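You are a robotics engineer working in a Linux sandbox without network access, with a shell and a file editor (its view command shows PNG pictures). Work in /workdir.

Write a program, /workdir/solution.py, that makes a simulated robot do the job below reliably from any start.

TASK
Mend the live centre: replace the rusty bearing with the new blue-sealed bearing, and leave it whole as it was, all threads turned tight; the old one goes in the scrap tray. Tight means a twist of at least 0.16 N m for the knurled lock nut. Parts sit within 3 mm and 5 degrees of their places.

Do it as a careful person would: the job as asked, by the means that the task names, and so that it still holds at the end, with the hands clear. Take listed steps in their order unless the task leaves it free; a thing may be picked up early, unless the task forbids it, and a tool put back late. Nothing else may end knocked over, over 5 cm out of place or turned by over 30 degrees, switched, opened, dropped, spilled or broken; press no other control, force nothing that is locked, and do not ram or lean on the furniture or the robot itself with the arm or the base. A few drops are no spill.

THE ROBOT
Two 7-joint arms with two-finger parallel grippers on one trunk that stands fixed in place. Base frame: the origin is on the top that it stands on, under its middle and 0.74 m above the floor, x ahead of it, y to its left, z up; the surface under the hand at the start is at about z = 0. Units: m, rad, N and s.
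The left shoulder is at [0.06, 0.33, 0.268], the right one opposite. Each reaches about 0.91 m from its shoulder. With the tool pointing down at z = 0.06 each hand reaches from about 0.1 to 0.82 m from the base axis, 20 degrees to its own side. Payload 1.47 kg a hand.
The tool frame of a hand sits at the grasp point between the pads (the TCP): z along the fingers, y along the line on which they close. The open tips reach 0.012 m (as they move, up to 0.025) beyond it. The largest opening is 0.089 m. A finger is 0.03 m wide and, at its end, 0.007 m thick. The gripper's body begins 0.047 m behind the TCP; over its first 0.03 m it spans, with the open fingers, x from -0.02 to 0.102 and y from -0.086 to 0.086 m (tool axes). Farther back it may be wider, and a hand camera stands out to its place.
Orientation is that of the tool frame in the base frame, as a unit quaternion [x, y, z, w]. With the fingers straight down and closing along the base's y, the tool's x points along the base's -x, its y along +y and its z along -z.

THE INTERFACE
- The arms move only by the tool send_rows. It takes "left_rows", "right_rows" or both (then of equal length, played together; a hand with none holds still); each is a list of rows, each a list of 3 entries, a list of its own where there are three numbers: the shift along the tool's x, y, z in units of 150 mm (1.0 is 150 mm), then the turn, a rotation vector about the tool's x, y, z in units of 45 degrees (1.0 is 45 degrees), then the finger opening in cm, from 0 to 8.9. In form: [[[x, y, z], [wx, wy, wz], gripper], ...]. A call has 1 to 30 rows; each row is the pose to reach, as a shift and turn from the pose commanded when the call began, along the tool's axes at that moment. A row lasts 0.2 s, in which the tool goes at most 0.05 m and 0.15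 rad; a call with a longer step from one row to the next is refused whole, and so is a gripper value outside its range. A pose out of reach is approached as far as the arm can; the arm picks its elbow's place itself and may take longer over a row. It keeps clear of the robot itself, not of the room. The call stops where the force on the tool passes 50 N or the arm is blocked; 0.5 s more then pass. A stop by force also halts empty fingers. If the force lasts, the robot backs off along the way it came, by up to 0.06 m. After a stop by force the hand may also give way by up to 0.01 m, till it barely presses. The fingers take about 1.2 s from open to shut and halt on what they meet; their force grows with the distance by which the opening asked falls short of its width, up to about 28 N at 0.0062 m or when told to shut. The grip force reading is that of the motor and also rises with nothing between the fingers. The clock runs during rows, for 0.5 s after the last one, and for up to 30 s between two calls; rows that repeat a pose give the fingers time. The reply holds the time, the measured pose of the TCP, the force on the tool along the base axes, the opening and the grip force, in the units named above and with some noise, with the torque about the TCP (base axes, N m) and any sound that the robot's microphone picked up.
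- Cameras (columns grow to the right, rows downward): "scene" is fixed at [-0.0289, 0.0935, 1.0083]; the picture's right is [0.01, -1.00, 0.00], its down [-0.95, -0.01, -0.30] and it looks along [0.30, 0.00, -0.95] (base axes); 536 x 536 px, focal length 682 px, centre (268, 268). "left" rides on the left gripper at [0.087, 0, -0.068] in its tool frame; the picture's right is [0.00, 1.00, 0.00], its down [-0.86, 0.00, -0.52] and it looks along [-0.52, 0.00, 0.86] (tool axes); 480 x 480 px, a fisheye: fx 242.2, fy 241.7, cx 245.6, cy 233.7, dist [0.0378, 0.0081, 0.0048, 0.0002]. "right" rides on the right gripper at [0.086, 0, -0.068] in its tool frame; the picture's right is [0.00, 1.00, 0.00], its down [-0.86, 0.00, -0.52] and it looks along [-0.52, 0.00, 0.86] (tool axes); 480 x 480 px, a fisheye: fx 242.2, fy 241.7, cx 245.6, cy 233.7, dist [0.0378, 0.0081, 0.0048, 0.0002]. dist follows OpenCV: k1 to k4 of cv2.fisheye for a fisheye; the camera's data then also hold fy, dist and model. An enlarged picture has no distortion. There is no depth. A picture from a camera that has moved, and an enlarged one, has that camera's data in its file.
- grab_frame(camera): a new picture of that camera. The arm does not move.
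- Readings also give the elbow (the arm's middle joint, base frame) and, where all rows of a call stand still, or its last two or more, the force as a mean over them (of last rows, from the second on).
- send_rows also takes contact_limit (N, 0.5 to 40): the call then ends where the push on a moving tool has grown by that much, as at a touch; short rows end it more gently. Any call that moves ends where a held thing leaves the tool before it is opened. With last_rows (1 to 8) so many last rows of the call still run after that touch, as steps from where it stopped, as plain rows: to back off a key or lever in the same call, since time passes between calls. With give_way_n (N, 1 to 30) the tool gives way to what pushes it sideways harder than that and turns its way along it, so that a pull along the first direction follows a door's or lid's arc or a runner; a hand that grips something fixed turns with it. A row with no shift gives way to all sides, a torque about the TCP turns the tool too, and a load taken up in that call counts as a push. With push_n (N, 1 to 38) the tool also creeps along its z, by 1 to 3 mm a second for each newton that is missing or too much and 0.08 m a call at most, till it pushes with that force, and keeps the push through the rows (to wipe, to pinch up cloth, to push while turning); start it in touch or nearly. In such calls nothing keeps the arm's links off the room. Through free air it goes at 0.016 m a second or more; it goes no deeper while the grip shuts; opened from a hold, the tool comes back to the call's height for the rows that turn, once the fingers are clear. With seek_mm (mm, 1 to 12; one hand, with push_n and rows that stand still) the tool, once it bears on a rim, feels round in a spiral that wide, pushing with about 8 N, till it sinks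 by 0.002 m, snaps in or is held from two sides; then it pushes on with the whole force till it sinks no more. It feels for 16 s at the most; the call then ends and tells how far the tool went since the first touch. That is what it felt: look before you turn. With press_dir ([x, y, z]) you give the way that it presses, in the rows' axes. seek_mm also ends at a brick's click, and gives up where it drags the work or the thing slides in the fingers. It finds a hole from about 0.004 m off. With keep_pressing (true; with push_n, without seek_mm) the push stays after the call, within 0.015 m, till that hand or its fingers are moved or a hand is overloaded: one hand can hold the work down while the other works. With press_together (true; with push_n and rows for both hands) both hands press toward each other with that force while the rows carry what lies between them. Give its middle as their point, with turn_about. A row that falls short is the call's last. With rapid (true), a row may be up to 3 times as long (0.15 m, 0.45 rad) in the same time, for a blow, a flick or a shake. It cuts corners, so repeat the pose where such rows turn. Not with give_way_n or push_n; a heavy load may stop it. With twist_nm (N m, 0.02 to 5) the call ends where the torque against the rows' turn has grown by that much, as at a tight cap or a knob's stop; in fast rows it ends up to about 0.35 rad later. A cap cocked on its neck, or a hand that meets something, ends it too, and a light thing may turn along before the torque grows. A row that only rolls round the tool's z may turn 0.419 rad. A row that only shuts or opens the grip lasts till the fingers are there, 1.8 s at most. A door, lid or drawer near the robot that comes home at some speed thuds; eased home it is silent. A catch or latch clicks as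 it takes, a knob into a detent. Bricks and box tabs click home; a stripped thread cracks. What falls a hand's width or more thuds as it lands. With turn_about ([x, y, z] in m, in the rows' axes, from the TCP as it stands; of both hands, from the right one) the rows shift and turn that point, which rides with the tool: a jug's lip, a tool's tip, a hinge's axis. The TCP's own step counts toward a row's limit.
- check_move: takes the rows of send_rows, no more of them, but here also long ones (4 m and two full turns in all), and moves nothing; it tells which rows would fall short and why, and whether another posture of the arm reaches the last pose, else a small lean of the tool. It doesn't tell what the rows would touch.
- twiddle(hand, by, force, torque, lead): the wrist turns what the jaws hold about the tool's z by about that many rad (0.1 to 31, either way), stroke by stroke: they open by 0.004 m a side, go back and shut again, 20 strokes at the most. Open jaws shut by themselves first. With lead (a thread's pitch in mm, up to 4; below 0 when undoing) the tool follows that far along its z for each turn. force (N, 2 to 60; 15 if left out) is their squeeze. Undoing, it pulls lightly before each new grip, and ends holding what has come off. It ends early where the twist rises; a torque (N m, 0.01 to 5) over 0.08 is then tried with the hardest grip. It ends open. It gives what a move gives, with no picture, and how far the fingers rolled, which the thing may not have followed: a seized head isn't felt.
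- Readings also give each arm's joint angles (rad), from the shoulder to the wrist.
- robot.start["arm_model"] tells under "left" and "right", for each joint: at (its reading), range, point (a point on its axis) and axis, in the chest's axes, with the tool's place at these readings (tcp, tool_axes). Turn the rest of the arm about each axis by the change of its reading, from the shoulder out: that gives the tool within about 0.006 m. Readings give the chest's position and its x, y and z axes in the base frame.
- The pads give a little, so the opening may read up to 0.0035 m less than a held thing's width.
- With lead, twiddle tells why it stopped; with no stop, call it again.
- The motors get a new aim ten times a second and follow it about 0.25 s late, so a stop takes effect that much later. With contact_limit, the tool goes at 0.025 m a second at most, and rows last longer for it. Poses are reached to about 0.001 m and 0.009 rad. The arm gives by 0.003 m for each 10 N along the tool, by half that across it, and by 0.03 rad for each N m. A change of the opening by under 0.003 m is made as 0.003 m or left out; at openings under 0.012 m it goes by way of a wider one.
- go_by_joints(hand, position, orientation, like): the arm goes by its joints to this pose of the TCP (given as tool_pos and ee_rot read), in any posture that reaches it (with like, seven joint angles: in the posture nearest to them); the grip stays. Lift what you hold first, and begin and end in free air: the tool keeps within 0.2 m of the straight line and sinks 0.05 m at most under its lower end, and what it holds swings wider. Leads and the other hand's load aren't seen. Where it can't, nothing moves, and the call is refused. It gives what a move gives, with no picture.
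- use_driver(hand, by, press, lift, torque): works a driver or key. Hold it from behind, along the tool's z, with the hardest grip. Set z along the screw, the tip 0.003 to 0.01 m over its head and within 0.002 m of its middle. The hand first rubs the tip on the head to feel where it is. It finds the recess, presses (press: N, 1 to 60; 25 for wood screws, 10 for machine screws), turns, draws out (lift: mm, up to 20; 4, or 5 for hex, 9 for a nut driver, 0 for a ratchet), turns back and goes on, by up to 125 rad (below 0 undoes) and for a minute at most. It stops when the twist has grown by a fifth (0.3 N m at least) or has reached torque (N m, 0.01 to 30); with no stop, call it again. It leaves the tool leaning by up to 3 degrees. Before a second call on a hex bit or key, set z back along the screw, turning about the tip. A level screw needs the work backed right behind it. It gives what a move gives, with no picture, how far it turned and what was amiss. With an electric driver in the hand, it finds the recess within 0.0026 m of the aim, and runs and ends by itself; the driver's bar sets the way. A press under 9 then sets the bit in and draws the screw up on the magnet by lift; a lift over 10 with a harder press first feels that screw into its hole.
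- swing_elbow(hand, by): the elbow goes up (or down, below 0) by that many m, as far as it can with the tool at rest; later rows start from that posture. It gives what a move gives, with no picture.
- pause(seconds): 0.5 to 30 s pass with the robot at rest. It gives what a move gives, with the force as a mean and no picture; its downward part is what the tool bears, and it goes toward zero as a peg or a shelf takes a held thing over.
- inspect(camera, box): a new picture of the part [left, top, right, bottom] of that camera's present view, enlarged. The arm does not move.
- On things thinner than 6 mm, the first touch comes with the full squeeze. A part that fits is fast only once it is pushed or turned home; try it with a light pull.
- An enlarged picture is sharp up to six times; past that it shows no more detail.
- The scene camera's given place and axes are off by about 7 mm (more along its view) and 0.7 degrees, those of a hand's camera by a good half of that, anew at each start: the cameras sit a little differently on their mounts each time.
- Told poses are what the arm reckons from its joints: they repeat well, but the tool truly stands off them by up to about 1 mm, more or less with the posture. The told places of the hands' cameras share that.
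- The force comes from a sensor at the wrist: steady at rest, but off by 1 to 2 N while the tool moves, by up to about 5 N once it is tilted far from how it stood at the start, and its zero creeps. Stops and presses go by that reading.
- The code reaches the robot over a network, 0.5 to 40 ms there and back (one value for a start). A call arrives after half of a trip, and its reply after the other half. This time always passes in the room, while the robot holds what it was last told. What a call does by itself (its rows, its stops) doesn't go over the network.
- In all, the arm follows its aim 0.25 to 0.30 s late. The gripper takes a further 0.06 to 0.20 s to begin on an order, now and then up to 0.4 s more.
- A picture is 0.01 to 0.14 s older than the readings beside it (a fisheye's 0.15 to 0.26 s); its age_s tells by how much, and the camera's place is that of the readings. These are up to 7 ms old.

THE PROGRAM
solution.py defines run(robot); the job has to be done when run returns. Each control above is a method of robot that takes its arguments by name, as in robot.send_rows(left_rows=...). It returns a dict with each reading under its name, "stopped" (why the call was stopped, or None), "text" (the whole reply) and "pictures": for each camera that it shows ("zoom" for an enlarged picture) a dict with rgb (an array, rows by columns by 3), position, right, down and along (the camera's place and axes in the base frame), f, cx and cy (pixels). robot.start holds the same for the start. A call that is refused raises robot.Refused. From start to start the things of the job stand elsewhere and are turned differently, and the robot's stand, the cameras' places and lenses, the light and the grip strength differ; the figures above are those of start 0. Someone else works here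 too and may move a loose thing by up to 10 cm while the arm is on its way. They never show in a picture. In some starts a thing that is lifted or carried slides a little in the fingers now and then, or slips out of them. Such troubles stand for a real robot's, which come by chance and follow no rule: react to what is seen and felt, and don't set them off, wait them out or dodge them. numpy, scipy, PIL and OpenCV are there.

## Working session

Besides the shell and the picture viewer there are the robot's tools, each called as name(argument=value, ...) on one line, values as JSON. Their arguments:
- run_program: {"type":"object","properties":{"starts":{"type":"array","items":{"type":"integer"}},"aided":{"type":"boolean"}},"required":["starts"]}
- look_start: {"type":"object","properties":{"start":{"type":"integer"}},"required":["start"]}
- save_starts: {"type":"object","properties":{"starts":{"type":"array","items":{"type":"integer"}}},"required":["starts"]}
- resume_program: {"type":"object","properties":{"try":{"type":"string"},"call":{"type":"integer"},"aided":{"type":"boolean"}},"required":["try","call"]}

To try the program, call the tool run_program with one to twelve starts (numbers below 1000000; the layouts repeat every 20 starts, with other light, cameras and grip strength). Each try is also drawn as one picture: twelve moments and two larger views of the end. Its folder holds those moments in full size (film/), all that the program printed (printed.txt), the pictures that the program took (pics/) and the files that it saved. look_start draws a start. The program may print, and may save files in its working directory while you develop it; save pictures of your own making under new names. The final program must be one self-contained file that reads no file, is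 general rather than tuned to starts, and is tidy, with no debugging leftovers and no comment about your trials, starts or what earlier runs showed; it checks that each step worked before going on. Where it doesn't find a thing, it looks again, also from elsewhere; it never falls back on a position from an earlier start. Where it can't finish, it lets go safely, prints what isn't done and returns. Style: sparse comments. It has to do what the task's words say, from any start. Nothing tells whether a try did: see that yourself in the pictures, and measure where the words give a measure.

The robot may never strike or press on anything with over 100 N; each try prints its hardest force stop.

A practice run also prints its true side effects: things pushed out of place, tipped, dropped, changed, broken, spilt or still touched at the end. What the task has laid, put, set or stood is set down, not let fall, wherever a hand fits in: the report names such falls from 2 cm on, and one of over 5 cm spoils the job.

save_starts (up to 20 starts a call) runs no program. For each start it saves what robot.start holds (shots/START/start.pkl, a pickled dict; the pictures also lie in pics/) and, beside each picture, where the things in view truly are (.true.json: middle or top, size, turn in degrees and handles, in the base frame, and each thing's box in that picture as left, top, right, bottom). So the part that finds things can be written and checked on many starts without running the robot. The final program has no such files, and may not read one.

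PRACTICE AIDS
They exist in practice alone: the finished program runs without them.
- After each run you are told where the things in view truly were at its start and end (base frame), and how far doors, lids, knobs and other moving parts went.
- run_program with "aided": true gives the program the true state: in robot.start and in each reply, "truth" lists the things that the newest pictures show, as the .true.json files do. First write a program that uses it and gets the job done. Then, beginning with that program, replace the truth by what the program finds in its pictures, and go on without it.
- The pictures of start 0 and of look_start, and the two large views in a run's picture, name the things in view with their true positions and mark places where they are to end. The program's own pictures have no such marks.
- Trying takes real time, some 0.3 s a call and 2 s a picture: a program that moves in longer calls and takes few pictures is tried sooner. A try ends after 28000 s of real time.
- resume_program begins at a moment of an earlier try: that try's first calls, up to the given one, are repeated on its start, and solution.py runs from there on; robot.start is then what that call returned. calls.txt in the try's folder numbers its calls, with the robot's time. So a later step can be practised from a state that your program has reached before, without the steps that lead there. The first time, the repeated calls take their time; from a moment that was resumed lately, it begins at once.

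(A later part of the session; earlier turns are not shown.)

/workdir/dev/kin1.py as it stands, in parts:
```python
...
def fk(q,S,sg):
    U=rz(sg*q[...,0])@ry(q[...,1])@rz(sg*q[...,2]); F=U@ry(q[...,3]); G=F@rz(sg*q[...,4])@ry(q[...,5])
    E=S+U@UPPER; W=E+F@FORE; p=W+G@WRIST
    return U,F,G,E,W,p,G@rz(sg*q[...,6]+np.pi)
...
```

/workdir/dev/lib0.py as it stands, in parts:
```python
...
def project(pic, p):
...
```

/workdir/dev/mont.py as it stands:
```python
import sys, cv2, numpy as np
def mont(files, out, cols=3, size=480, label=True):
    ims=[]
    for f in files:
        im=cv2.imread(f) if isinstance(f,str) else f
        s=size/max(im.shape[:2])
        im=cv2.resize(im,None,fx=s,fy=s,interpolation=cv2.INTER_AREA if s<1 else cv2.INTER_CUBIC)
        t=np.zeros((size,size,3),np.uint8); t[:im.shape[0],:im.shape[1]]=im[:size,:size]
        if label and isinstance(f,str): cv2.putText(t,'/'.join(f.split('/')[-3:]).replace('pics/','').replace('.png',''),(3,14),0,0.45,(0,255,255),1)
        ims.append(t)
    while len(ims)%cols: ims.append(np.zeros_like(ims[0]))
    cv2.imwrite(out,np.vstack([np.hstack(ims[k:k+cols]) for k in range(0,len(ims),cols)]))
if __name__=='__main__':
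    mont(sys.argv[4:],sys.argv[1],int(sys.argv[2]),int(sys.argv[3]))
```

run_program(starts=[7,12], aided=true)

```text
start 7: the program ran to its end; ended at 63 s after 49 calls; force stops 0; side effects: none; picture: runs/005_start7/film.png
truly, at the start (base frame, m): blue-sealed bearing middle [0.038, 0.796, 0.006], turned -71.0 degrees; cone head middle [0.21, 0.51, 0.076], turned -90.0 degrees; centre scrap top [0.21, 0.21, 0.004], turned -90.0 degrees; blue valve middle [0.22, 0.04, 0.038], turned -90.0 degrees; red valve middle [0.22, -0.02, 0.038], turned -90.0 degrees; yellow valve middle [0.22, -0.08, 0.038], turned -90.0 degrees; valve block middle [0.22, -0.02, 0.008], turned -90.0 degrees; leaflet middle [0.489, -0.18, 0.133], turned -90.0 degrees; scrap tray middle [0.21, 0.21, 0.014], turned -90.0 degrees
truly, at the end (base frame, m): blue-sealed bearing middle [0.038, 0.796, 0.006], turned -71.0 degrees; brass spacer middle [0.21, 0.51, 0.057], turned -90.0 degrees; red-sealed bearing middle [0.21, 0.51, 0.072], turned -90.0 degrees; cone head middle [0.344, 0.642, 0.026], turned -4.0 degrees; knurled lock nut middle [0.21, 0.51, 0.087], turned 156.0 degrees; rusty bearing middle [0.21, 0.51, 0.042], turned -90.0 degrees; centre scrap top [0.21, 0.21, 0.004], turned -90.0 degrees; scrap tray middle [0.21, 0.21, 0.014], turned -90.0 degrees; blue valve middle [0.22, 0.04, 0.038], turned -90.0 degrees; red valve middle [0.22, -0.02, 0.038], turned -90.0 degrees; valve block middle [0.22, -0.02, 0.008], turned -90.0 degrees; yellow valve middle [0.22, -0.08, 0.038], turned -90.0 degrees; leaflet middle [0.448, 0.558, 0.133], turned -99.0 degrees
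 0.24 -0.08  0.17] q [-2.32 -0.34  1.23  2.55 -2.67 -0.76 -1.16] F [1.7 2.6 0. ] T [ 0.03  0.03 -0.03] w 0.0287 28.0 None
 back t=34.0 [0.2097, 0.5102, 0.1033] err [-0.3  0.2 -0.7] [-0.08 -0.08 -0.54] q [-1.82 -0.11  0.87  2.52 -3.   -0.7  -2.61] F [ 0.2 -0.2  0. ] T [0.03 0.04 0.  ] w 0.0423 0.0 None
 turn t=37.4 [0.2106, 0.5109, 0.1048] err [ 0.6  0.9 -2.2] [ 0.05 -0.1   0.34] q [-2.47 -0.57  1.26  2.59 -2.41 -0.89 -0.82] F [ 2.8  3.1 -5.8] T [ 0.13 -0.09 -0.03] w 0.0299 27.7 None
     T knurled lock nut [0.21, 0.51, 0.085] 85.0 0 [0.078, 0.091]
 back t=40.1 [0.2098, 0.5102, 0.1071] err [-0.2  0.2  0.1] [ 0.16  0.   -0.38] q [-1.83 -0.14  0.88  2.52 -2.98 -0.71 -2.63] F [-0.3  0.2  0.1] T [-0.01 -0.04  0.01] w 0.042 0.0 None
 turn t=43.5 [0.2104, 0.5104, 0.105] err [ 0.4  0.4 -2.7] [ 0.36 -0.2   0.24] q [-2.44 -0.54  1.25  2.59 -2.44 -0.86 -0.78] F [ 3.2  3.6 -5.8] T [ 0.02 -0.04 -0.03] w 0.0296 28.1 None
     T knurled lock nut [0.21, 0.51, 0.085] -131.0 0 [0.079, 0.092]
 back t=46.3 [0.2102, 0.5098, 0.1078] err [ 0.2 -0.2  0.1] [-0.08 -0.24 -0.22] q [-1.79 -0.13  0.84  2.52 -2.99 -0.71 -2.62] F [ 0.1 -0.5 -0.1] T [0.05 0.02 0.  ] w 0.042 0.0 None
 turn t=49.6 [0.2104, 0.5105, 0.1058] err [ 0.4  0.5 -2.6] [ 0.21 -0.15  0.6 ] q [-2.42 -0.51  1.25  2.58 -2.48 -0.85 -0.74] F [ 3.4  4.3 -8. ] T [ 0.04 -0.07 -0.03] w 0.0293 27.4 None
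     T knurled lock nut [0.21, 0.51, 0.086] 12.0 0 [0.08, 0.093]
 back t=52.4 [0.2108, 0.5102, 0.1082] err [ 0.8  0.2 -0.2] [ 0.16  0.   -0.3 ] q [-1.81 -0.13  0.87  2.52 -2.99 -0.72 -2.62] F [0.4 0.2 0. ] T [-0.04  0.06  0.  ] w 0.0423 0.1 None
 turn t=55.5 [0.2106, 0.5109, 0.1062] err [ 0.6  0.9 -2.9] [ 0.31 -0.36  0.08] q [-2.4  -0.47  1.24  2.57 -2.52 -0.83 -0.69] F [ 3.   3.7 -7.8] T [ 0.07 -0.05 -0.03] w 0.0293 27.9 None
     T knurled lock nut [0.21, 0.51, 0.087] 156.0 0 [0.08, 0.093]
     T knurled lock nut [0.21, 0.51, 0.087] 156.0 0 [0.08, 0.093]
  like [-0.22 -0.47  0.65  2.61 -2.8  -0.95  1.75] cost 0.47 low 0.16 dev 0.062
   | head pan, tilt: [0.923, 0.995]
joints real 1.2 t=61.6 [0.2102, 0.2102, 0.1599] err [ 0.2  0.2 -0.1] [-0.08 -0.08  0.05] q [-0.25 -0.48  0.67  2.61 -2.78 -0.95  1.72] F [0.1 0.  0.2] T [-0.01  0.02 -0.01] w 0.0415 0.0 None
every row is in reach dict_keys(['stopped', 'text', 'every row is in reach', 'truth', 'pictures'])
tray t=63.0 [0.2102, 0.2103, 0.0403] err [0.2 0.3 0.3] [-0.16  0.16  0.21] q [-0.58 -0.04  1.21  2.7  -3.05 -0.45  2.13] F [ 0.  -0.3  0.1] T [0.03 0.   0.01] w 0.0415 0.1 None

start 12: the program ran to its end; ended at 84 s after 51 calls; force stops 0; side effects: none; picture: runs/005_start12/film.png
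truly, at the start (base frame, m): blue-sealed bearing middle [0.186, 0.07, 0.006], turned 159.0 degrees; cone head middle [0.21, -0.09, 0.076], turned -90.0 degrees; centre scrap top [0.21, -0.39, 0.004], turned -90.0 degrees; leaflet middle [0.474, -0.064, 0.133], turned -106.0 degrees; blue valve middle [0.22, -0.56, 0.038], turned -90.0 degrees; red valve middle [0.22, -0.62, 0.038], turned -90.0 degrees; yellow valve middle [0.22, -0.68, 0.038], turned -90.0 degrees; valve block middle [0.22, -0.62, 0.008], turned -90.0 degrees; scrap tray middle [0.21, -0.39, 0.014], turned -90.0 degrees; leaflet middle [0.489, -0.78, 0.133], turned -90.0 degrees
truly, at the end (base frame, m): blue-sealed bearing middle [0.186, 0.07, 0.006], turned 159.0 degrees; red-sealed bearing middle [0.21, -0.09, 0.072], turned -90.0 degrees; cone head middle [0.241, 0.071, 0.044], turned -90.0 degrees; knurled lock nut middle [0.21, -0.09, 0.087], turned 142.0 degrees; rusty bearing middle [0.21, -0.09, 0.042], turned -90.0 degrees; centre scrap top [0.21, -0.39, 0.004], turned -90.0 degrees; scrap tray middle [0.21, -0.39, 0.014], turned -90.0 degrees; blue valve middle [0.22, -0.56, 0.038], turned -90.0 degrees; red valve middle [0.22, -0.62, 0.038], turned -90.0 degrees; valve block middle [0.22, -0.62, 0.008], turned -90.0 degrees; yellow valve middle [0.22, -0.68, 0.038], turned -90.0 degrees; leaflet middle [0.474, -0.064, 0.133], turned -106.0 degrees
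 -1.2   2.76 -1.07  1.3  -3.06] F [ 0.7  3.4 -7.7] T [ 0.09 -0.06 -0.04] w 0.0295 27.8 None
     T knurled lock nut [0.21, -0.09, 0.085] -145.0 0 [0.079, 0.092]
 back t=61.3 [0.21, -0.0896, 0.1079] err [0.  0.4 0.2] [-0.04 -0.11 -0.1 ] q [ 1.9  -0.72 -0.95  2.81 -0.72  0.94 -0.83] F [0.1 0.1 0.2] T [-0.01  0.02  0.  ] w 0.0421 0.0 None
 turn t=64.7 [0.21, -0.09, 0.1061] err [ 0.   0.  -2.3] [ 0.01 -0.16  0.03] q [ 2.2  -1.14 -1.2   2.76 -1.07  1.3  -3.06] F [ 0.4  1.4 -6.2] T [ 0.06 -0.03  0.  ] w 0.0292 28.0 None
     T knurled lock nut [0.21, -0.09, 0.086] -2.0 0 [0.08, 0.093]
 back t=67.4 [0.21, -0.0899, 0.1079] err [ 0.   0.1 -0.5] [-0.15 -0.06 -0.1 ] q [ 1.9  -0.71 -0.95  2.81 -0.72  0.94 -0.83] F [0.1 0.1 0.2] T [-0.01  0.01 -0.01] w 0.0425 0.1 None
 turn t=70.8 [0.21, -0.0899, 0.1065] err [ 0.   0.1 -2.6] [0.16 0.01 0.12] q [ 2.2  -1.14 -1.2   2.76 -1.07  1.31 -3.06] F [ 1.   3.2 -8.4] T [ 0.05 -0.01 -0.04] w 0.0292 28.6 None
     T knurled lock nut [0.21, -0.09, 0.087] 142.0 0 [0.08, 0.093]
     T knurled lock nut [0.21, -0.09, 0.087] 142.0 0 [0.08, 0.093]
  like [ 1.12 -0.67 -0.08  2.3  -0.05  1.51 -2.57] cost 0.22 low 0.17 dev 0.063
   | head pan, tilt: [-0.386, 1.166] | hardest press of base, trunk or arm so far: 88 N | stops so far: 1
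joints real 0.9 t=75.3 [0.2099, -0.0899, 0.3401] err [-0.1  0.1  0.1] [-0.11 -0.03 -0.16] q [ 1.13 -0.67 -0.08  2.3  -0.05  1.51 -2.57] F [-0.2  0.1 -0.2] T [ 0.   -0.03  0.  ] w 0.0418 0.0 None
  like [ 0.49 -0.68 -0.41  2.25  2.89 -1.53  1.75] cost 1.46 low 0.335 dev 0.384
   | head pan, tilt: [-0.386, 1.166] | hardest press of base, trunk or arm so far: 88 N | stops so far: 1
joints real 2.3 t=81.1 [0.21, -0.3901, 0.3397] err [ 0.  -0.1 -0.3] [ 0.   -0.16  0.12] q [ 0.43 -0.66 -0.39  2.25  2.9  -1.52  1.7 ] F [ 0.1  0.1 -0.3] T [0.01 0.01 0.  ] w 0.0418 0.0 None
  like [ 0.44 -0.58 -0.54  2.7   2.79 -0.98  1.75] cost 0.33 low 0.16 dev 0.014
   | head pan, tilt: [-0.386, 1.166] | hardest press of base, trunk or arm so far: 88 N | stops so far: 1
joints real 0.8 t=82.5 [0.2103, -0.3898, 0.1597] err [ 0.3  0.2 -0.3] [-0.32 -0.   -0.21] q [ 0.44 -0.58 -0.53  2.71  2.79 -0.97  1.75] F [-0.2  0.   0.2] T [ 0.01 -0.03  0.01] w 0.0418 0.0 None
every row is in reach dict_keys(['stopped', 'text', 'every row is in reach', 'truth', 'pictures'])
tray t=84.0 [0.2098, -0.3898, 0.0403] err [-0.2  0.2  0.3] [0.24 0.08 0.28] q [ 0.57 -0.16 -0.83  2.82  2.87 -0.45  1.56] F [-0.1  0.2 -0.1] T [-0.02 -0.02  0.01] w 0.0418 0.0 None
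```

```bash
cd /workdir; ls runs; for d in runs/00[56]*; do echo == $d; cut -c1-330 $d/printed.txt; done
```

```text
002_start3
003_start3
004_start3
005_start12
005_start7
== runs/005_start12
  like [ 0.92 -0.54 -0.52  1.63 -0.28  1.98 -2.79] cost 0.33 low 0.406 dev 0.039
   | the left forearm leant on something, up to 115 N | head pan, tilt: [-0.386, 1.166] | hardest press of base, trunk or arm so far: 88 N | stops so far: 1 | stopped (left hand): the arm was blocked (forearm on something outside); the commanded pose is now the measured one
joints real 0.9 t=2.1 [0.3785, 0.1866, 0.4826] err [  18.5 -143.4  -17.4] [ 1.15 -2.41 -0.92] q [ 0.86 -0.35 -0.29  1.63 -0.14  1.82 -2.61] F [0.1 0.1 0.3] T [-0.02  0.02 -0.01] w 0.0889 0.0 stopped (left hand): the arm was blocked (forearm on something outside); the commanded pose is now the measured one
  like [ 0.95 -0.67  0.04  2.3   0.03  1.51 -2.66] cost 0.41 low 0.34 dev 0.089
   | head pan, tilt: [-0.386, 1.166] | hardest press of base, trunk or arm so far: 88 N | stops so far: 1
joints real 2.4 t=8.6 [0.2099, -0.0903, 0.3401] err [-0.1 -0.3  0.1] [ 0.03 -0.11 -0.16] q [ 0.97 -0.67  0.03  2.3   0.02  1.51 -2.65] F [-0.1 -0.1  0. ] T [ 0.02 -0.02  0.  ] w 0.0889 0.0 None
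  like [ 0.99 -0.6   0.02  2.75  0.01  0.99 -1.44] cost 0.11 low 0.17 dev 0.012
   | head pan, tilt: [-0.386, 1.166] | hardest press of base, trunk or arm so far: 88 N | stops so far: 1
joints real 0.9 t=10.8 [0.2095, -0.0902, 0.1702] err [-0.5 -0.2  0.2] [-0.14  0.29 -0.24] q [ 0.99 -0.6   0.02  2.75  0.02  1.   -1.44] F [-0.1  0.1  0. ] T [-0.02 -0.02  0.  ] w 0.0889 0.1 None
  like [ 0.99 -0.6   0.02  2.75  0.01  0.99  2.44] cost 0.20 low 0.17 dev 0.0
   | head pan, tilt: [-0.386, 1.166] | hardest press of base, trunk or arm so far: 88 N | stops so far: 1
joints real 1.9 t=15.9 [0.2098, -0.0902, 0.1702] err [-0.2 -0.2  0.2] [ 0.09 -0.08 -0.02] q [ 0.94 -0.6   0.07  2.75  0.05  0.99  2.41] F [-0.1  0.1  0.1] T [-0.01 -0.02  0.  ] w 0.0889 0.0 None
  like [ 0.95 -0.6   0.06  2.75  0.04  0.99 -2.66] cost 0.26 low 0.17 dev 0.0
   | head pan, tilt: [-0.386, 1.166] | hardest press of base, trunk or arm so far: 88 N | stops so far: 1
joints real 2.4 t=22.3 [0.2094, -0.0903, 0.1702] err [-0.6 -0.3  0.2] [ 0.08  0.14 -0.05] q [ 0.97 -0.6   0.04  2.75  0.03  0.99 -2.65] F [-0.2  0.   0.1] T [ 0.   -0.03 -0.01] w 0.0889 0.1 None
at cone t=26.4 [0.21, -0.0905, 0.0826] err [ 0.  -0.5 -0.4] [-0.03  0.11 -0.16] q [ 0.98 -0.38  0.04  2.88  0.03  0.63 -2.65] F [-0.2 -0.1  0.1] T [ 0.02 -0.03  0.  ] w 0.0889 0.0 None
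shut t=28.5 [0.21, -0.0903, 0.0826] err [ 0.  -0.3 -0.4] [ 0.08  0.14 -0.16] q [ 0.98 -0.38  0.04  2.88  0.03  0.63 -2.65] F [-0.2  0.1  0.5] T [ 0.02 -0.02  0.  ] w 0.0515 27.8 None
lifted t=30.7 [0.2095, -0.0905, 0.1606] err [-0.5 -0.5  0.6] [ 0.08  0.14 -0.16] q [ 0.98 -0.59  0.03  2.77  0.02  0.96 -2.65] F [-0.2  0.  -6. ] T [ 0.   -0.03  0.  ] w 0.0515 28.0 None
  like [ 1.53 -0.02 -0.38  2.27 -0.01  0.89 -2.49] cost 0.11 low 0.16 dev 0.011
   | head pan, tilt: [-0.386, 1.166] | hardest press of base, trunk or arm so far: 88 N | stops so far: 1
joints real 1.0 t=32.1 [0.2402, 0.0704, 0.1595] err [ 0.2  0.4 -0.5] [-0.17  0.19 -0.16] q [ 1.42 -0.01 -0.27  2.26 -0.    0.89 -2.49] F [-0.1  0.1 -6.2] T [-0.01 -0.03  0.  ] w 0.0515 27.9 None
   | right joints allow a turn about the tool's z of: [6.283, -0.524] | head pan, tilt: [-0.386, 1.166] | hardest press of base, trunk or arm so far: 88 N | stops so far: 1 | stopped in row 8 (right hand): the force on the tool changed by as much as was asked; the commanded pose now lies on the row's line, as far along as the to
set t=35.4 [0.2401, 0.0695, 0.0506] err [0. 0. 0.] [0. 0. 0.] q [ 1.45  0.22 -0.3   2.36  0.12  0.58 -2.58] F [-0.1 -0.1 -5.9] T [ 0.02 -0.01  0.  ] w 0.0515 27.7 stopped in row 8 (right hand): the force on the tool changed by as much as was asked; the commanded pose now lies on the row's line, as far along as the tool got
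  like [ 1.03 -0.54 -0.02  2.81 -0.01  0.88 -2.62] cost 0.10 low 0.139 dev 0.01
   | head pan, tilt: [-0.386, 1.166] | hardest press of base, trunk or arm so far: 88 N | stops so far: 1
joints real 0.6 t=39.5 [0.2101, -0.0906, 0.1401] err [ 0.1 -0.6  0.1] [ 0.22  0.06 -0.16] q [ 1.04 -0.55 -0.04  2.81 -0.02  0.88 -2.61] F [-0.1  0.2 -0.2] T [-0.02 -0.02  0.  ] w 0.0889 0.1 None
at nut t=41.7 [0.2094, -0.0904, 0.1042] err [-0.6 -0.4  0.2] [-0.03  0.11 -0.27] q [ 1.05 -0.45 -0.04  2.86 -0.02  0.73 -2.61] F [-0.3  0.   0.1] T [ 0.01 -0.04  0.  ] w 0.0418 0.1 None
shut t=43.1 [0.2094, -0.0904, 0.1043] err [-0.6 -0.4  0.3] [ 0.08  0.14 -0.16] q [ 1.05 -0.45 -0.04  2.86 -0.02  0.73 -2.61] F [-0.1  0.5  0.3] T [ 0.03 -0.02  0.02] w 0.0299 27.9 None
twist t=44.6 [0.2097, -0.0903, 0.1043] err [-0.3 -0.3  0.3] [ 0.08  0.14 -0.55] q [ 1.06 -0.45 -0.06  2.86 -0.04  0.73 -2.69] F [-0.3  0.3  0.2] T [-0.02 -0.02 -0.21] w 0.0299 27.9 None
twist t=46.2 [0.2098, -0.0904, 0.1043] err [-0.2 -0.4  0.3] [-0.12  0.2  -0.35] q [ 1.33 -0.47 -0.35  2.85 -0.23  0.75 -3.06] F [ 0.3 -0.8  0. ] T [ 0.03 -0.04 -0.14] w 0.0288 28.1 None
 back t=48.4 [0.2099, -0.09, 0.1034] err [-0.1  0.  -0.6] [ 0.08  0.21 -0.35] q [ 0.99 -0.44  0.02  2.86  0.02  0.73 -1.39] F [-0.1  0.   0. ] T [ 0.   -0.02  0.01] w 0.0425 0.1 None
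 turn t=52.0 [0.2098, -0.0903, 0.1049] err [-0.2 -0.3 -2.1] [-0.06 -0.25  0.12] q [ 2.2  -1.14 -1.2   2.76 -1.08  1.3  -3.06] F [-0.3  0.9 -5.8] T [ 0.   -0.19  0.04] w 0.0299 27.8 None
     T knurled lock nut [0.21, -0.09, 0.085] 72.0 0 [0.078, 0.091]
 back t=54.8 [0.21, -0.0896, 0.1069] err [ 0.   0.4 -0.1] [-0.19 -0.17 -0.46] q [ 1.9  -0.71 -0.95  2.81 -0.73  0.94 -0.82] F [-0.2 -0.1  0. ] T [ 0.03 -0.03 -0.01] w 0.0421 0.1 None
 turn t=58.1 [0.2101, -0.0901, 0.1051] err [ 0.1 -0.1 -2.6] [ 0.01 -0.16  0.28] q [ 2.2  -1.14 -1.2   2.76 -1.07  1.3  -3.06] F [ 0.7  3.4 -7.7] T [ 0.09 -0.06 -0.04] w 0.0295 27.8 None
     T knurled lock nut [0.21, -0.09, 0.085] -145.0 0 [0.079, 0.092]
 back t=61.3 [0.21, -0.0896, 0.1079] err [0.  0.4 0.2] [-0.04 -0.11 -0.1 ] q [ 1.9  -0.72 -0.95  2.81 -0.72  0.94 -0.83] F [0.1 0.1 0.2] T [-0.01  0.02  0.  ] w 0.0421 0.0 None
 turn t=64.7 [0.21, -0.09, 0.1061] err [ 0.   0.  -2.3] [ 0.01 -0.16  0.03] q [ 2.2  -1.14 -1.2   2.76 -1.07  1.3  -3.06] F [ 0.4  1.4 -6.2] T [ 0.06 -0.03  0.  ] w 0.0292 28.0 None
     T knurled lock nut [0.21, -0.09, 0.086] -2.0 0 [0.08, 0.093]
 back t=67.4 [0.21, -0.0899, 0.1079] err [ 0.   0.1 -0.5] [-0.15 -0.06 -0.1 ] q [ 1.9  -0.71 -0.95  2.81 -0.72  0.94 -0.83] F [0.1 0.1 0.2] T [-0.01  0.01 -0.01] w 0.0425 0.1 None
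 turn t=70.8 [0.21, -0.0899, 0.1065] err [ 0.   0.1 -2.6] [0.16 0.01 0.12] q [ 2.2  -1.14 -1.2   2.76 -1.07  1.31 -3.06] F [ 1.   3.2 -8.4] T [ 0.05 -0.01 -0.04] w 0.0292 28.6 None
     T knurled lock nut [0.21, -0.09, 0.087] 142.0 0 [0.08, 0.093]
     T knurled lock nut [0.21, -0.09, 0.087] 142.0 0 [0.08, 0.093]
  like [ 1.12 -0.67 -0.08  2.3  -0.05  1.51 -2.57] cost 0.22 low 0.17 dev 0.063
   | head pan, tilt: [-0.386, 1.166] | hardest press of base, trunk or arm so far: 88 N | stops so far: 1
joints real 0.9 t=75.3 [0.2099, -0.0899, 0.3401] err [-0.1  0.1  0.1] [-0.11 -0.03 -0.16] q [ 1.13 -0.67 -0.08  2.3  -0.05  1.51 -2.57] F [-0.2  0.1 -0.2] T [ 0.   -0.03  0.  ] w 0.0418 0.0 None
  like [ 0.49 -0.68 -0.41  2.25  2.89 -1.53  1.75] cost 1.46 low 0.335 dev 0.384
   | head pan, tilt: [-0.386, 1.166] | hardest press of base, trunk or arm so far: 88 N | stops so far: 1
joints real 2.3 t=81.1 [0.21, -0.3901, 0.3397] err [ 0.  -0.1 -0.3] [ 0.   -0.16  0.12] q [ 0.43 -0.66 -0.39  2.25  2.9  -1.52  1.7 ] F [ 0.1  0.1 -0.3] T [0.01 0.01 0.  ] w 0.0418 0.0 None
  like [ 0.44 -0.58 -0.54  2.7   2.79 -0.98  1.75] cost 0.33 low 0.16 dev 0.014
   | head pan, tilt: [-0.386, 1.166] | hardest press of base, trunk or arm so far: 88 N | stops so far: 1
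joints real 0.8 t=82.5 [0.2103, -0.3898, 0.1597] err [ 0.3  0.2 -0.3] [-0.32 -0.   -0.21] q [ 0.44 -0.58 -0.53  2.71  2.79 -0.97  1.75] F [-0.2  0.   0.2] T [ 0.01 -0.03  0.01] w 0.0418 0.0 None
every row is in reach dict_keys(['stopped', 'text', 'every row is in reach', 'truth', 'pictures'])
tray t=84.0 [0.2098, -0.3898, 0.0403] err [-0.2  0.2  0.3] [0.24 0.08 0.28] q [ 0.57 -0.16 -0.83  2.82  2.87 -0.45  1.56] F [-0.1  0.2 -0.1] T [-0.02 -0.02  0.01] w 0.0418 0.0 None
== runs/005_start7
  like [ 0.92 -0.54 -0.52  1.63 -0.28  1.98 -2.79] cost 0.33 low 0.392 dev 0.042
   | head pan, tilt: [0.923, 0.995]
joints real 0.6 t=1.5 [0.3598, -0.331, 0.5002] err [-0.2 -1.   0.2] [ 0.11 -0.34  0.  ] q [ 0.9  -0.54 -0.51  1.63 -0.28  1.97 -2.8 ] F [-0.1 -0.1  0.4] T [ 0.02  0.   -0.01] w 0.0887 0.2 None
  like [-1.89 -0.46  0.66  2.05 -2.86 -1.47 -1.61] cost 1.10 low 0.339 dev 0.355
   | head pan, tilt: [0.923, 0.995]
joints real 1.9 t=6.4 [0.2096, 0.5096, 0.3401] err [-0.4 -0.4  0.1] [ 0.13  0.1  -0.19] q [-2.   -0.51  0.71  2.06 -2.82 -1.48 -1.69] F [-0.2  0.1  0. ] T [-0.01 -0.03  0.  ] w 0.0887 0.1 None
  like [-1.91 -0.35  0.84  2.45 -2.83 -0.95 -2.79] cost 0.41 low 0.17 dev 0.012
   | head pan, tilt: [0.923, 0.995]
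joints real 0.7 t=8.3 [0.2103, 0.5101, 0.1697] err [ 0.3  0.1 -0.3] [ 0.16  0.01 -0.08] q [-1.82 -0.31  0.78  2.45 -2.87 -0.94 -2.73] F [ 0.1 -0.1  0.1] T [0.02 0.03 0.  ] w 0.0887 0.0 None
  like [-1.97 -0.37  0.88  2.45 -2.79 -0.96 -0.44] cost 0.39 low 0.17 dev 0.0
REFUSED it found no way there; nothing moved
joints real 0.1 t=8.3 [0.2103, 0.5101, 0.1697] err [ 0.3  0.1 -0.3] [ 0.16  0.01 -0.08] q [-1.82 -0.31  0.78  2.45 -2.87 -0.94 -2.73] F [ 0.1 -0.1  0.1] T [0.02 0.03 0.  ] w 0.0887 0.0 None
  like [-1.95 -0.36  0.86  2.45 -2.81 -0.96 -1.61] cost 0.33 low 0.17 dev 0.0
   | head pan, tilt: [0.923, 0.995]
joints real 0.8 t=10.2 [0.2099, 0.5102, 0.1702] err [-0.1  0.2  0.2] [0.15 0.21 0.05] q [-2.06 -0.42  0.93  2.46 -2.74 -0.98 -1.71] F [ 0.1 -0.1  0.1] T [0.01 0.02 0.  ] w 0.0887 0.1 None
at cone t=14.3 [0.2098, 0.5103, 0.0835] err [-0.2  0.3  0.5] [ 0.03  0.23 -0.19] q [-2.42 -0.24  1.39  2.56 -2.77 -0.67 -1.64] F [0.1 0.3 0.1] T [-0.05  0.02  0.  ] w 0.0887 0.2 None
shut t=16.4 [0.21, 0.5106, 0.0835] err [0.  0.6 0.5] [ 0.13  0.1  -0.19] q [-2.42 -0.24  1.39  2.56 -2.77 -0.67 -1.64] F [0.2 0.7 0.3] T [-0.08  0.01  0.  ] w 0.0516 27.4 None
lifted t=18.5 [0.2106, 0.5097, 0.1604] err [ 0.6 -0.3  0.4] [ 0.13  0.1  -0.19] q [-2.14 -0.45  1.    2.48 -2.69 -0.97 -1.77] F [-0.2  0.2 -6. ] T [-0.03 -0.02  0.01] w 0.0516 27.7 None
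  like [-0.4   0.34 -1.05  2.01 -2.79 -0.99 -1.92] cost 0.53 low 0.155 dev 0.064
REFUSED it found no way there; nothing moved
joints real 0.2 t=18.5 [0.2106, 0.5097, 0.1604] err [ 0.6 -0.3  0.4] [ 0.13  0.1  -0.19] q [-2.14 -0.45  1.    2.48 -2.69 -0.97 -1.77] F [-0.2  0.2 -6. ] T [-0.03 -0.02  0.01] w 0.0516 27.7 None
   | left hand out of reach, approached as far as the arm can: row 3 (row 3: joint 1 at its end (1 is at the shoulder); short by 0.004 m and 0.0 rad) | left joints allow a turn about the tool's z of: [0.698, -5.585] | head pan, tilt: [0.923, 0.995]
   | left hand out of reach, approached as far as the arm can: row 2 (row 2: joint 1 at its end (1 is at the shoulder); short by 0.004 m and 0.017 rad) | left joints allow a turn about the tool's z of: [0.698, -5.585] | head pan, tilt: [0.923, 0.995]
set t=21.4 [0.1875, 0.6061, 0.0986] err [0. 0. 0.] [0. 0. 0.] q [-3.06 -0.74  1.55  2.38 -2.23 -1.01 -2.42] F [-0.1 -0.1 -6. ] T [ 0.01 -0.02  0.01] w 0.0508 27.8 None
   | left hand out of reach, approached as far as the arm can: row 1 (row 1: joint 1 at its end (1 is at the shoulder); short by 0.036 m and 0.017 rad) | left joints allow a turn about the tool's z of: [0.698, -5.585] | head pan, tilt: [0.923, 0.995]
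  like [-2.03 -0.31  0.97  2.5  -2.8  -0.86 -1.61] cost 0.40 low 0.101 dev 0.024
   | head pan, tilt: [0.923, 0.995]
joints real 0.8 t=25.4 [0.2102, 0.5096, 0.14] err [ 0.2 -0.4  0. ] [ 0.08 -0.24  0.17] q [-2.04 -0.32  0.97  2.5  -2.78 -0.86 -1.63] F [-0.1  0.2  0. ] T [-0.04 -0.01  0.  ] w 0.0887 0.0 None
at nut t=27.5 [0.21, 0.51, 0.1036] err [ 0.   0.  -0.4] [-0.13 -0.1   0.17] q [-2.18 -0.22  1.16  2.53 -2.83 -0.72 -1.56] F [0.6 0.  0.2] T [ 0.    0.08 -0.01] w 0.0415 0.0 None
shut t=28.8 [0.2101, 0.5105, 0.1038] err [ 0.1  0.5 -0.2] [ 0.08 -0.24  0.17] q [-2.17 -0.22  1.15  2.53 -2.83 -0.72 -1.57] F [1.2 2.1 0.3] T [ 0.05 -0.02  0.02] w 0.0293 27.2 None
twist t=30.4 [0.2104, 0.5103, 0.1038] err [ 0.4  0.3 -0.2] [ 0.22 -0.14 -0.59] q [-2.19 -0.24  1.16  2.54 -2.81 -0.73 -1.5 ] F [1.1 3.6 0.1] T [-0.01  0.05 -0.29] w 0.0287 28.0 None
twist t=31.9 [0.2104, 0.5105, 0.1039] err [ 0.4  0.5 -0.1] [ 0.24 -0.08  0.17] q [-2.32 -0.34  1.23  2.55 -2.67 -0.76 -1.16] F [1.7 2.6 0. ] T [ 0.03  0.03 -0.03] w 0.0287 28.0 None
 back t=34.0 [0.2097, 0.5102, 0.1033] err [-0.3  0.2 -0.7] [-0.08 -0.08 -0.54] q [-1.82 -0.11  0.87  2.52 -3.   -0.7  -2.61] F [ 0.2 -0.2  0. ] T [0.03 0.04 0.  ] w 0.0423 0.0 None
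 turn t=37.4 [0.2106, 0.5109, 0.1048] err [ 0.6  0.9 -2.2] [ 0.05 -0.1   0.34] q [-2.47 -0.57  1.26  2.59 -2.41 -0.89 -0.82] F [ 2.8  3.1 -5.8] T [ 0.13 -0.09 -0.03] w 0.0299 27.7 None
     T knurled lock nut [0.21, 0.51, 0.085] 85.0 0 [0.078, 0.091]
 back t=40.1 [0.2098, 0.5102, 0.1071] err [-0.2  0.2  0.1] [ 0.16  0.   -0.38] q [-1.83 -0.14  0.88  2.52 -2.98 -0.71 -2.63] F [-0.3  0.2  0.1] T [-0.01 -0.04  0.01] w 0.042 0.0 None
 turn t=43.5 [0.2104, 0.5104, 0.105] err [ 0.4  0.4 -2.7] [ 0.36 -0.2   0.24] q [-2.44 -0.54  1.25  2.59 -2.44 -0.86 -0.78] F [ 3.2  3.6 -5.8] T [ 0.02 -0.04 -0.03] w 0.0296 28.1 None
     T knurled lock nut [0.21, 0.51, 0.085] -131.0 0 [0.079, 0.092]
 back t=46.3 [0.2102, 0.5098, 0.1078] err [ 0.2 -0.2  0.1] [-0.08 -0.24 -0.22] q [-1.79 -0.13  0.84  2.52 -2.99 -0.71 -2.62] F [ 0.1 -0.5 -0.1] T [0.05 0.02 0.  ] w 0.042 0.0 None
 turn t=49.6 [0.2104, 0.5105, 0.1058] err [ 0.4  0.5 -2.6] [ 0.21 -0.15  0.6 ] q [-2.42 -0.51  1.25  2.58 -2.48 -0.85 -0.74] F [ 3.4  4.3 -8. ] T [ 0.04 -0.07 -0.03] w 0.0293 27.4 None
     T knurled lock nut [0.21, 0.51, 0.086] 12.0 0 [0.08, 0.093]
 back t=52.4 [0.2108, 0.5102, 0.1082] err [ 0.8  0.2 -0.2] [ 0.16  0.   -0.3 ] q [-1.81 -0.13  0.87  2.52 -2.99 -0.72 -2.62] F [0.4 0.2 0. ] T [-0.04  0.06  0.  ] w 0.0423 0.1 None
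 turn t=55.5 [0.2106, 0.5109, 0.1062] err [ 0.6  0.9 -2.9] [ 0.31 -0.36  0.08] q [-2.4  -0.47  1.24  2.57 -2.52 -0.83 -0.69] F [ 3.   3.7 -7.8] T [ 0.07 -0.05 -0.03] w 0.0293 27.9 None
     T knurled lock nut [0.21, 0.51, 0.087] 156.0 0 [0.08, 0.093]
     T knurled lock nut [0.21, 0.51, 0.087] 156.0 0 [0.08, 0.093]
  like [-0.22 -0.47  0.65  2.61 -2.8  -0.95  1.75] cost 0.47 low 0.16 dev 0.062
   | head pan, tilt: [0.923, 0.995]
joints real 1.2 t=61.6 [0.2102, 0.2102, 0.1599] err [ 0.2  0.2 -0.1] [-0.08 -0.08  0.05] q [-0.25 -0.48  0.67  2.61 -2.78 -0.95  1.72] F [0.1 0.  0.2] T [-0.01  0.02 -0.01] w 0.0415 0.0 None
every row is in reach dict_keys(['stopped', 'text', 'every row is in reach', 'truth', 'pictures'])
tray t=63.0 [0.2102, 0.2103, 0.0403] err [0.2 0.3 0.3] [-0.16  0.16  0.21] q [-0.58 -0.04  1.21  2.7  -3.05 -0.45  2.13] F [ 0.  -0.3  0.1] T [0.03 0.   0.01] w 0.0415 0.1 None
```

```bash
cd /workdir; cat > dev/wall.py <<'EOF'
import pickle, cv2, numpy as np, sys, json
sys.path.insert(0,'dev')
from lib0 import project
from mont import mont
ims=[]
for i in (12,8,7,9,5,17):
    p=pickle.load(open(f'shots/{i}/start.pkl','rb'))['pictures']['scene']
    c=[t for t in json.load(open(f'shots/{i}/pics/000_scene.true.json'))['things'] if t['name']=='cone head'][0]['centre']
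    im=cv2.resize(p['rgb'][...,::-1],None,fx=1.2,fy=1.2)
    def line(a,b,col):
        u=project(p,np.linspace(a,b,30))*1.2
        cv2.polylines(im,[u.astype(np.int32)],False,col,1)
    for dy,col in ((0.5,(0,255,255)),(0.6,(0,0,255)),(0.7,(255,0,0))):
        line([-0.3,c[1]+dy,-0.74],[1,c[1]+dy,-0.74],col)
    line([-0.1,c[1]+0.5,0],[0.65,c[1]+0.5,0],(255,0,255))
    ims.append(im)
mont(ims,'pics/a.png',3,643)
EOF
python3 dev/wall.py; python3 - <<'EOF'
import sys; sys.path.insert(0,'/workdir/dev')
from kin1 import *
print(fk(np.array([0.86,-0.35,-0.29,1.63,-0.14,1.82,-2.61]),np.array([0.06,0.33,0.268]),-1)[3:6])
EOF
```

```text
(array([0.04, 0.38, 0.56]), array([0.3 , 0.22, 0.73]), array([0.38, 0.19, 0.48]))
```

View /workdir/pics/a.png

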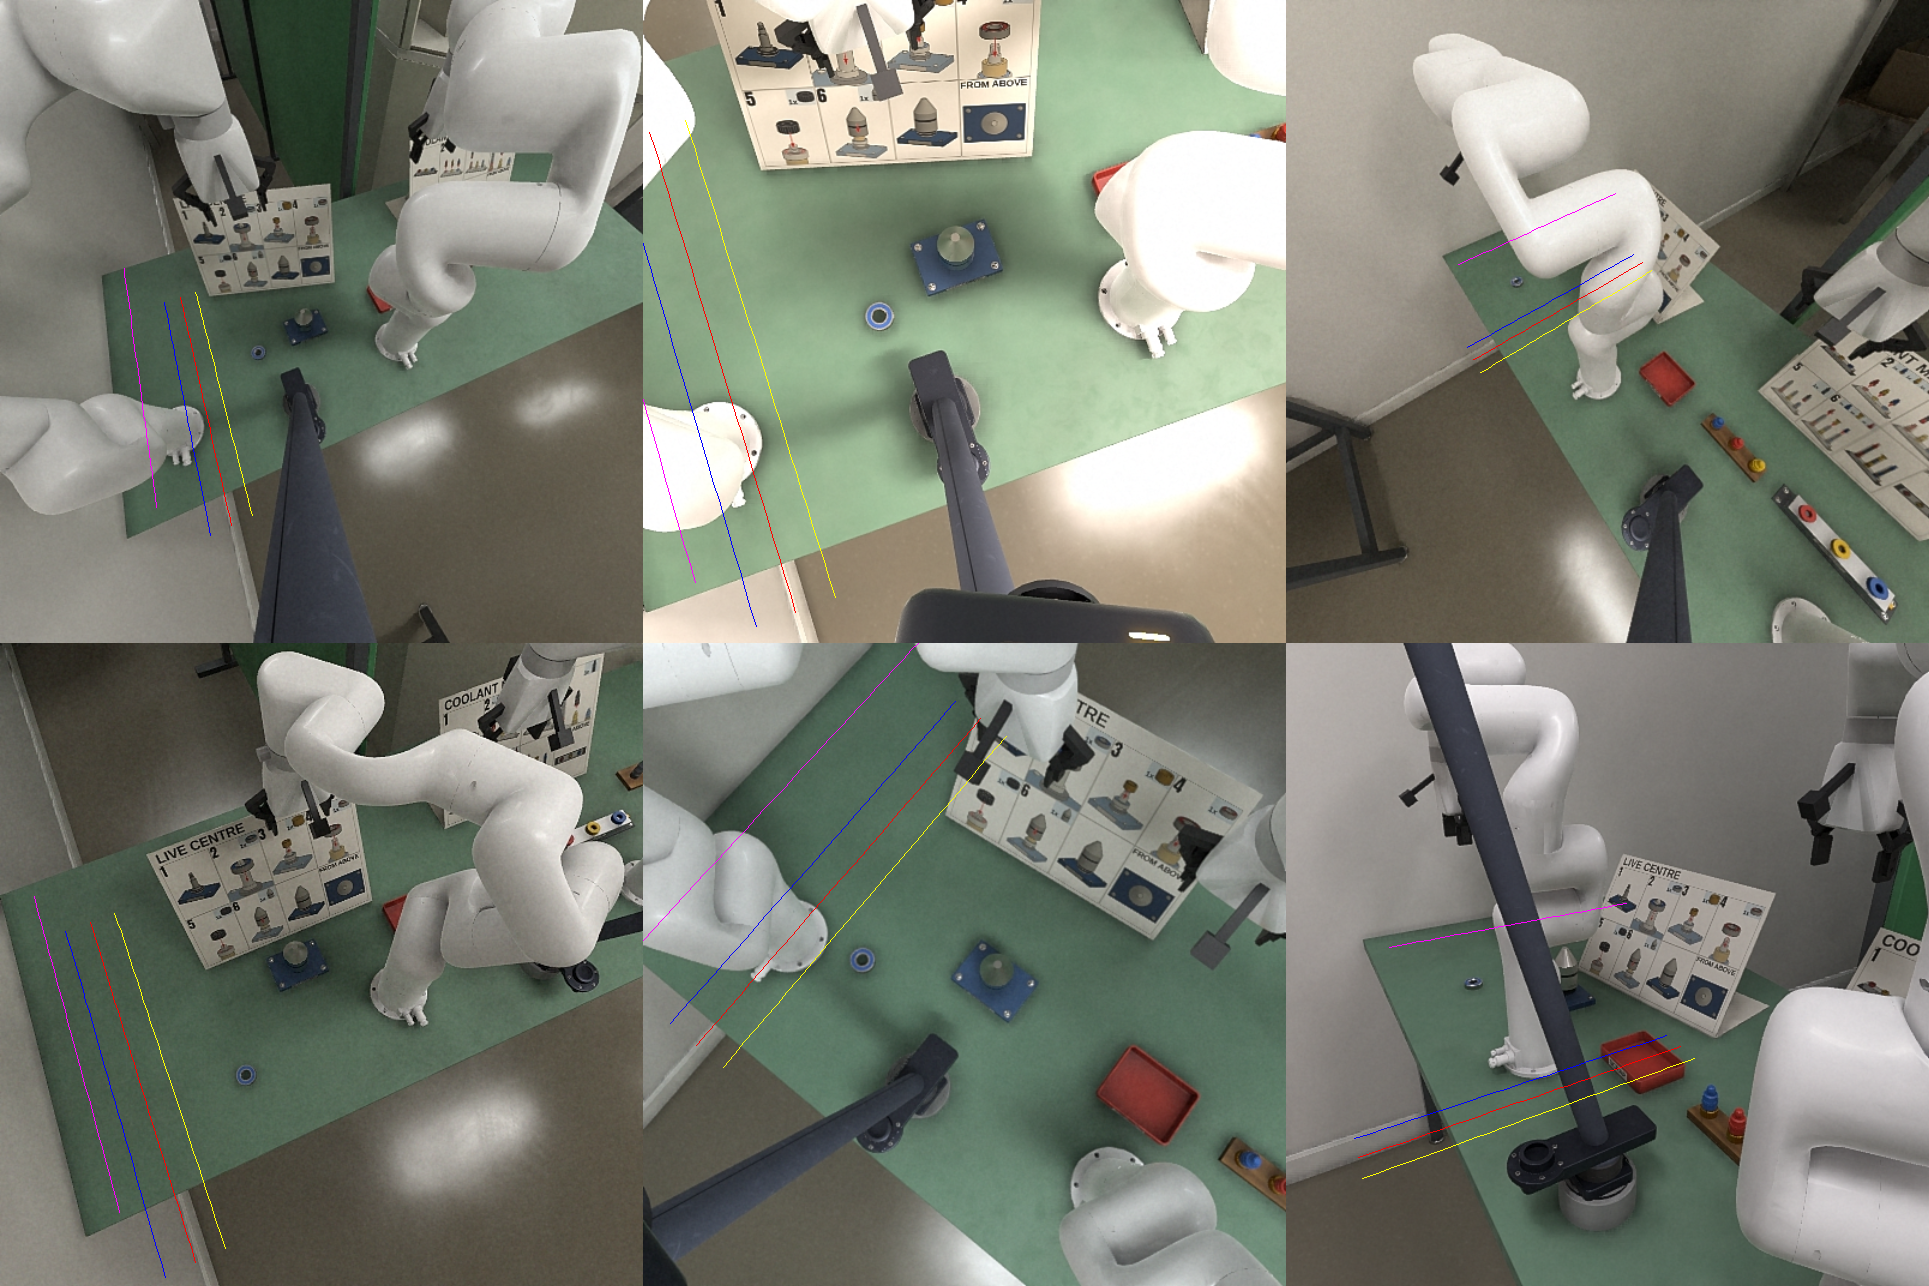

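View /workdir/runs/005_start12/film.png

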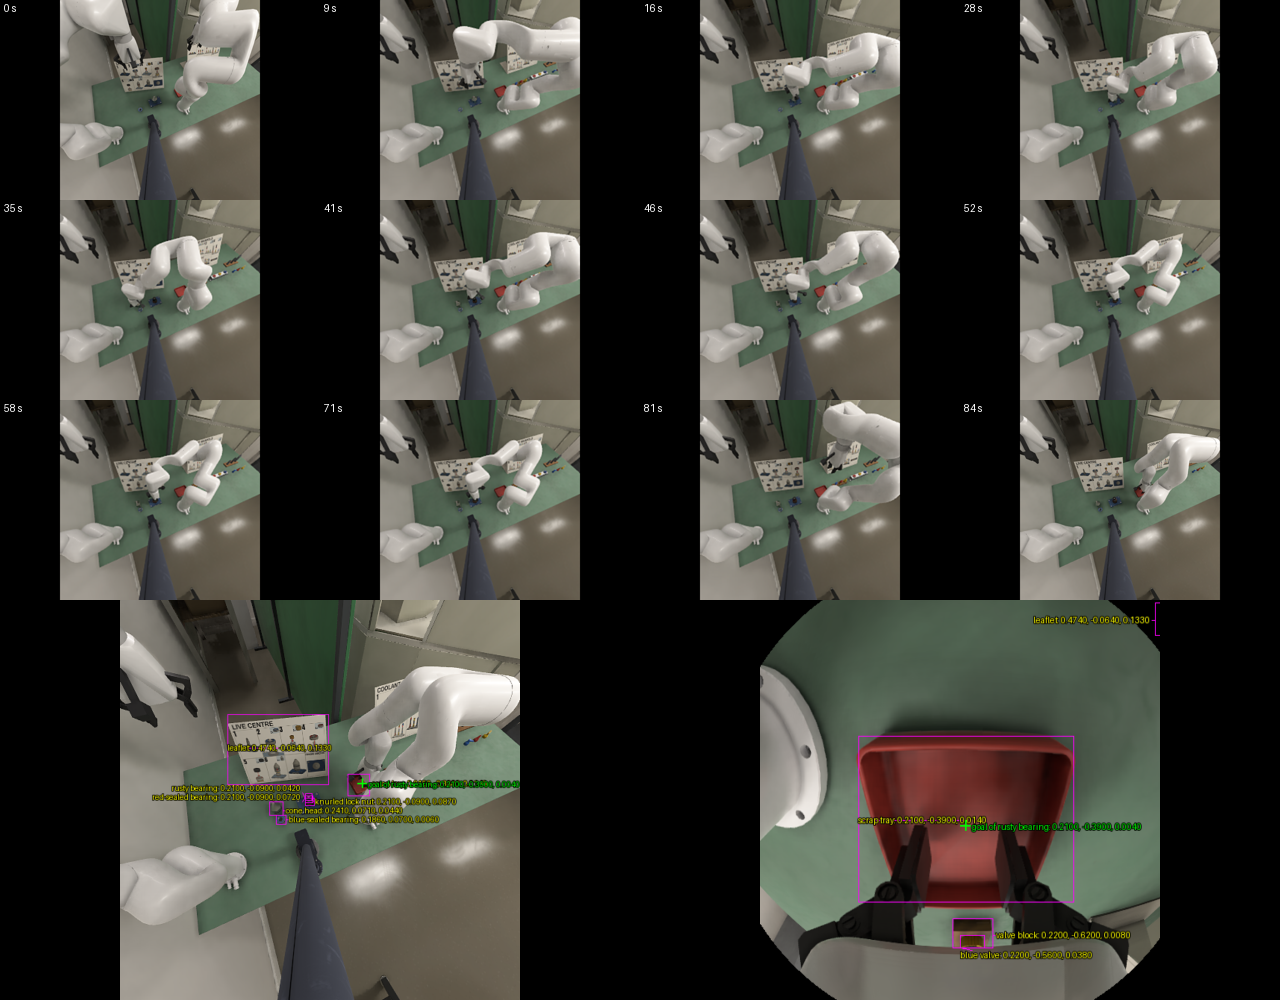

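```bash
cd /workdir; python3 dev/mont.py pics/a.png 6 320 $(ls runs/005_start7/pics/*.png | grep -v 000_ | head -14) $(ls runs/005_start12/pics/*.png | grep -v 000_); cat runs/005_start7/pics/00[45]*.json
```

```text
{"position": [0.1277, 0.5348, 0.4077], "right": [0.2971, 0.9549, 0.0005], "down": [0.8174, -0.2547, 0.5166], "along": [0.4935, -0.1532, -0.8562], "f": 242.2, "cx": 245.6, "cy": 233.7, "fy": 241.7, "dist": [0.0378, 0.0081, 0.0048, 0.0002], "model": "fisheye", "age_s": 0.157}{"position": [0.1277, 0.5348, 0.4077], "right": [0.297, 0.9549, 0.0005], "down": [0.8174, -0.2546, 0.5166], "along": [0.4935, -0.1531, -0.8562], "f": 969.9, "cx": 240.3, "cy": 599.3, "age_s": 0.167}
```

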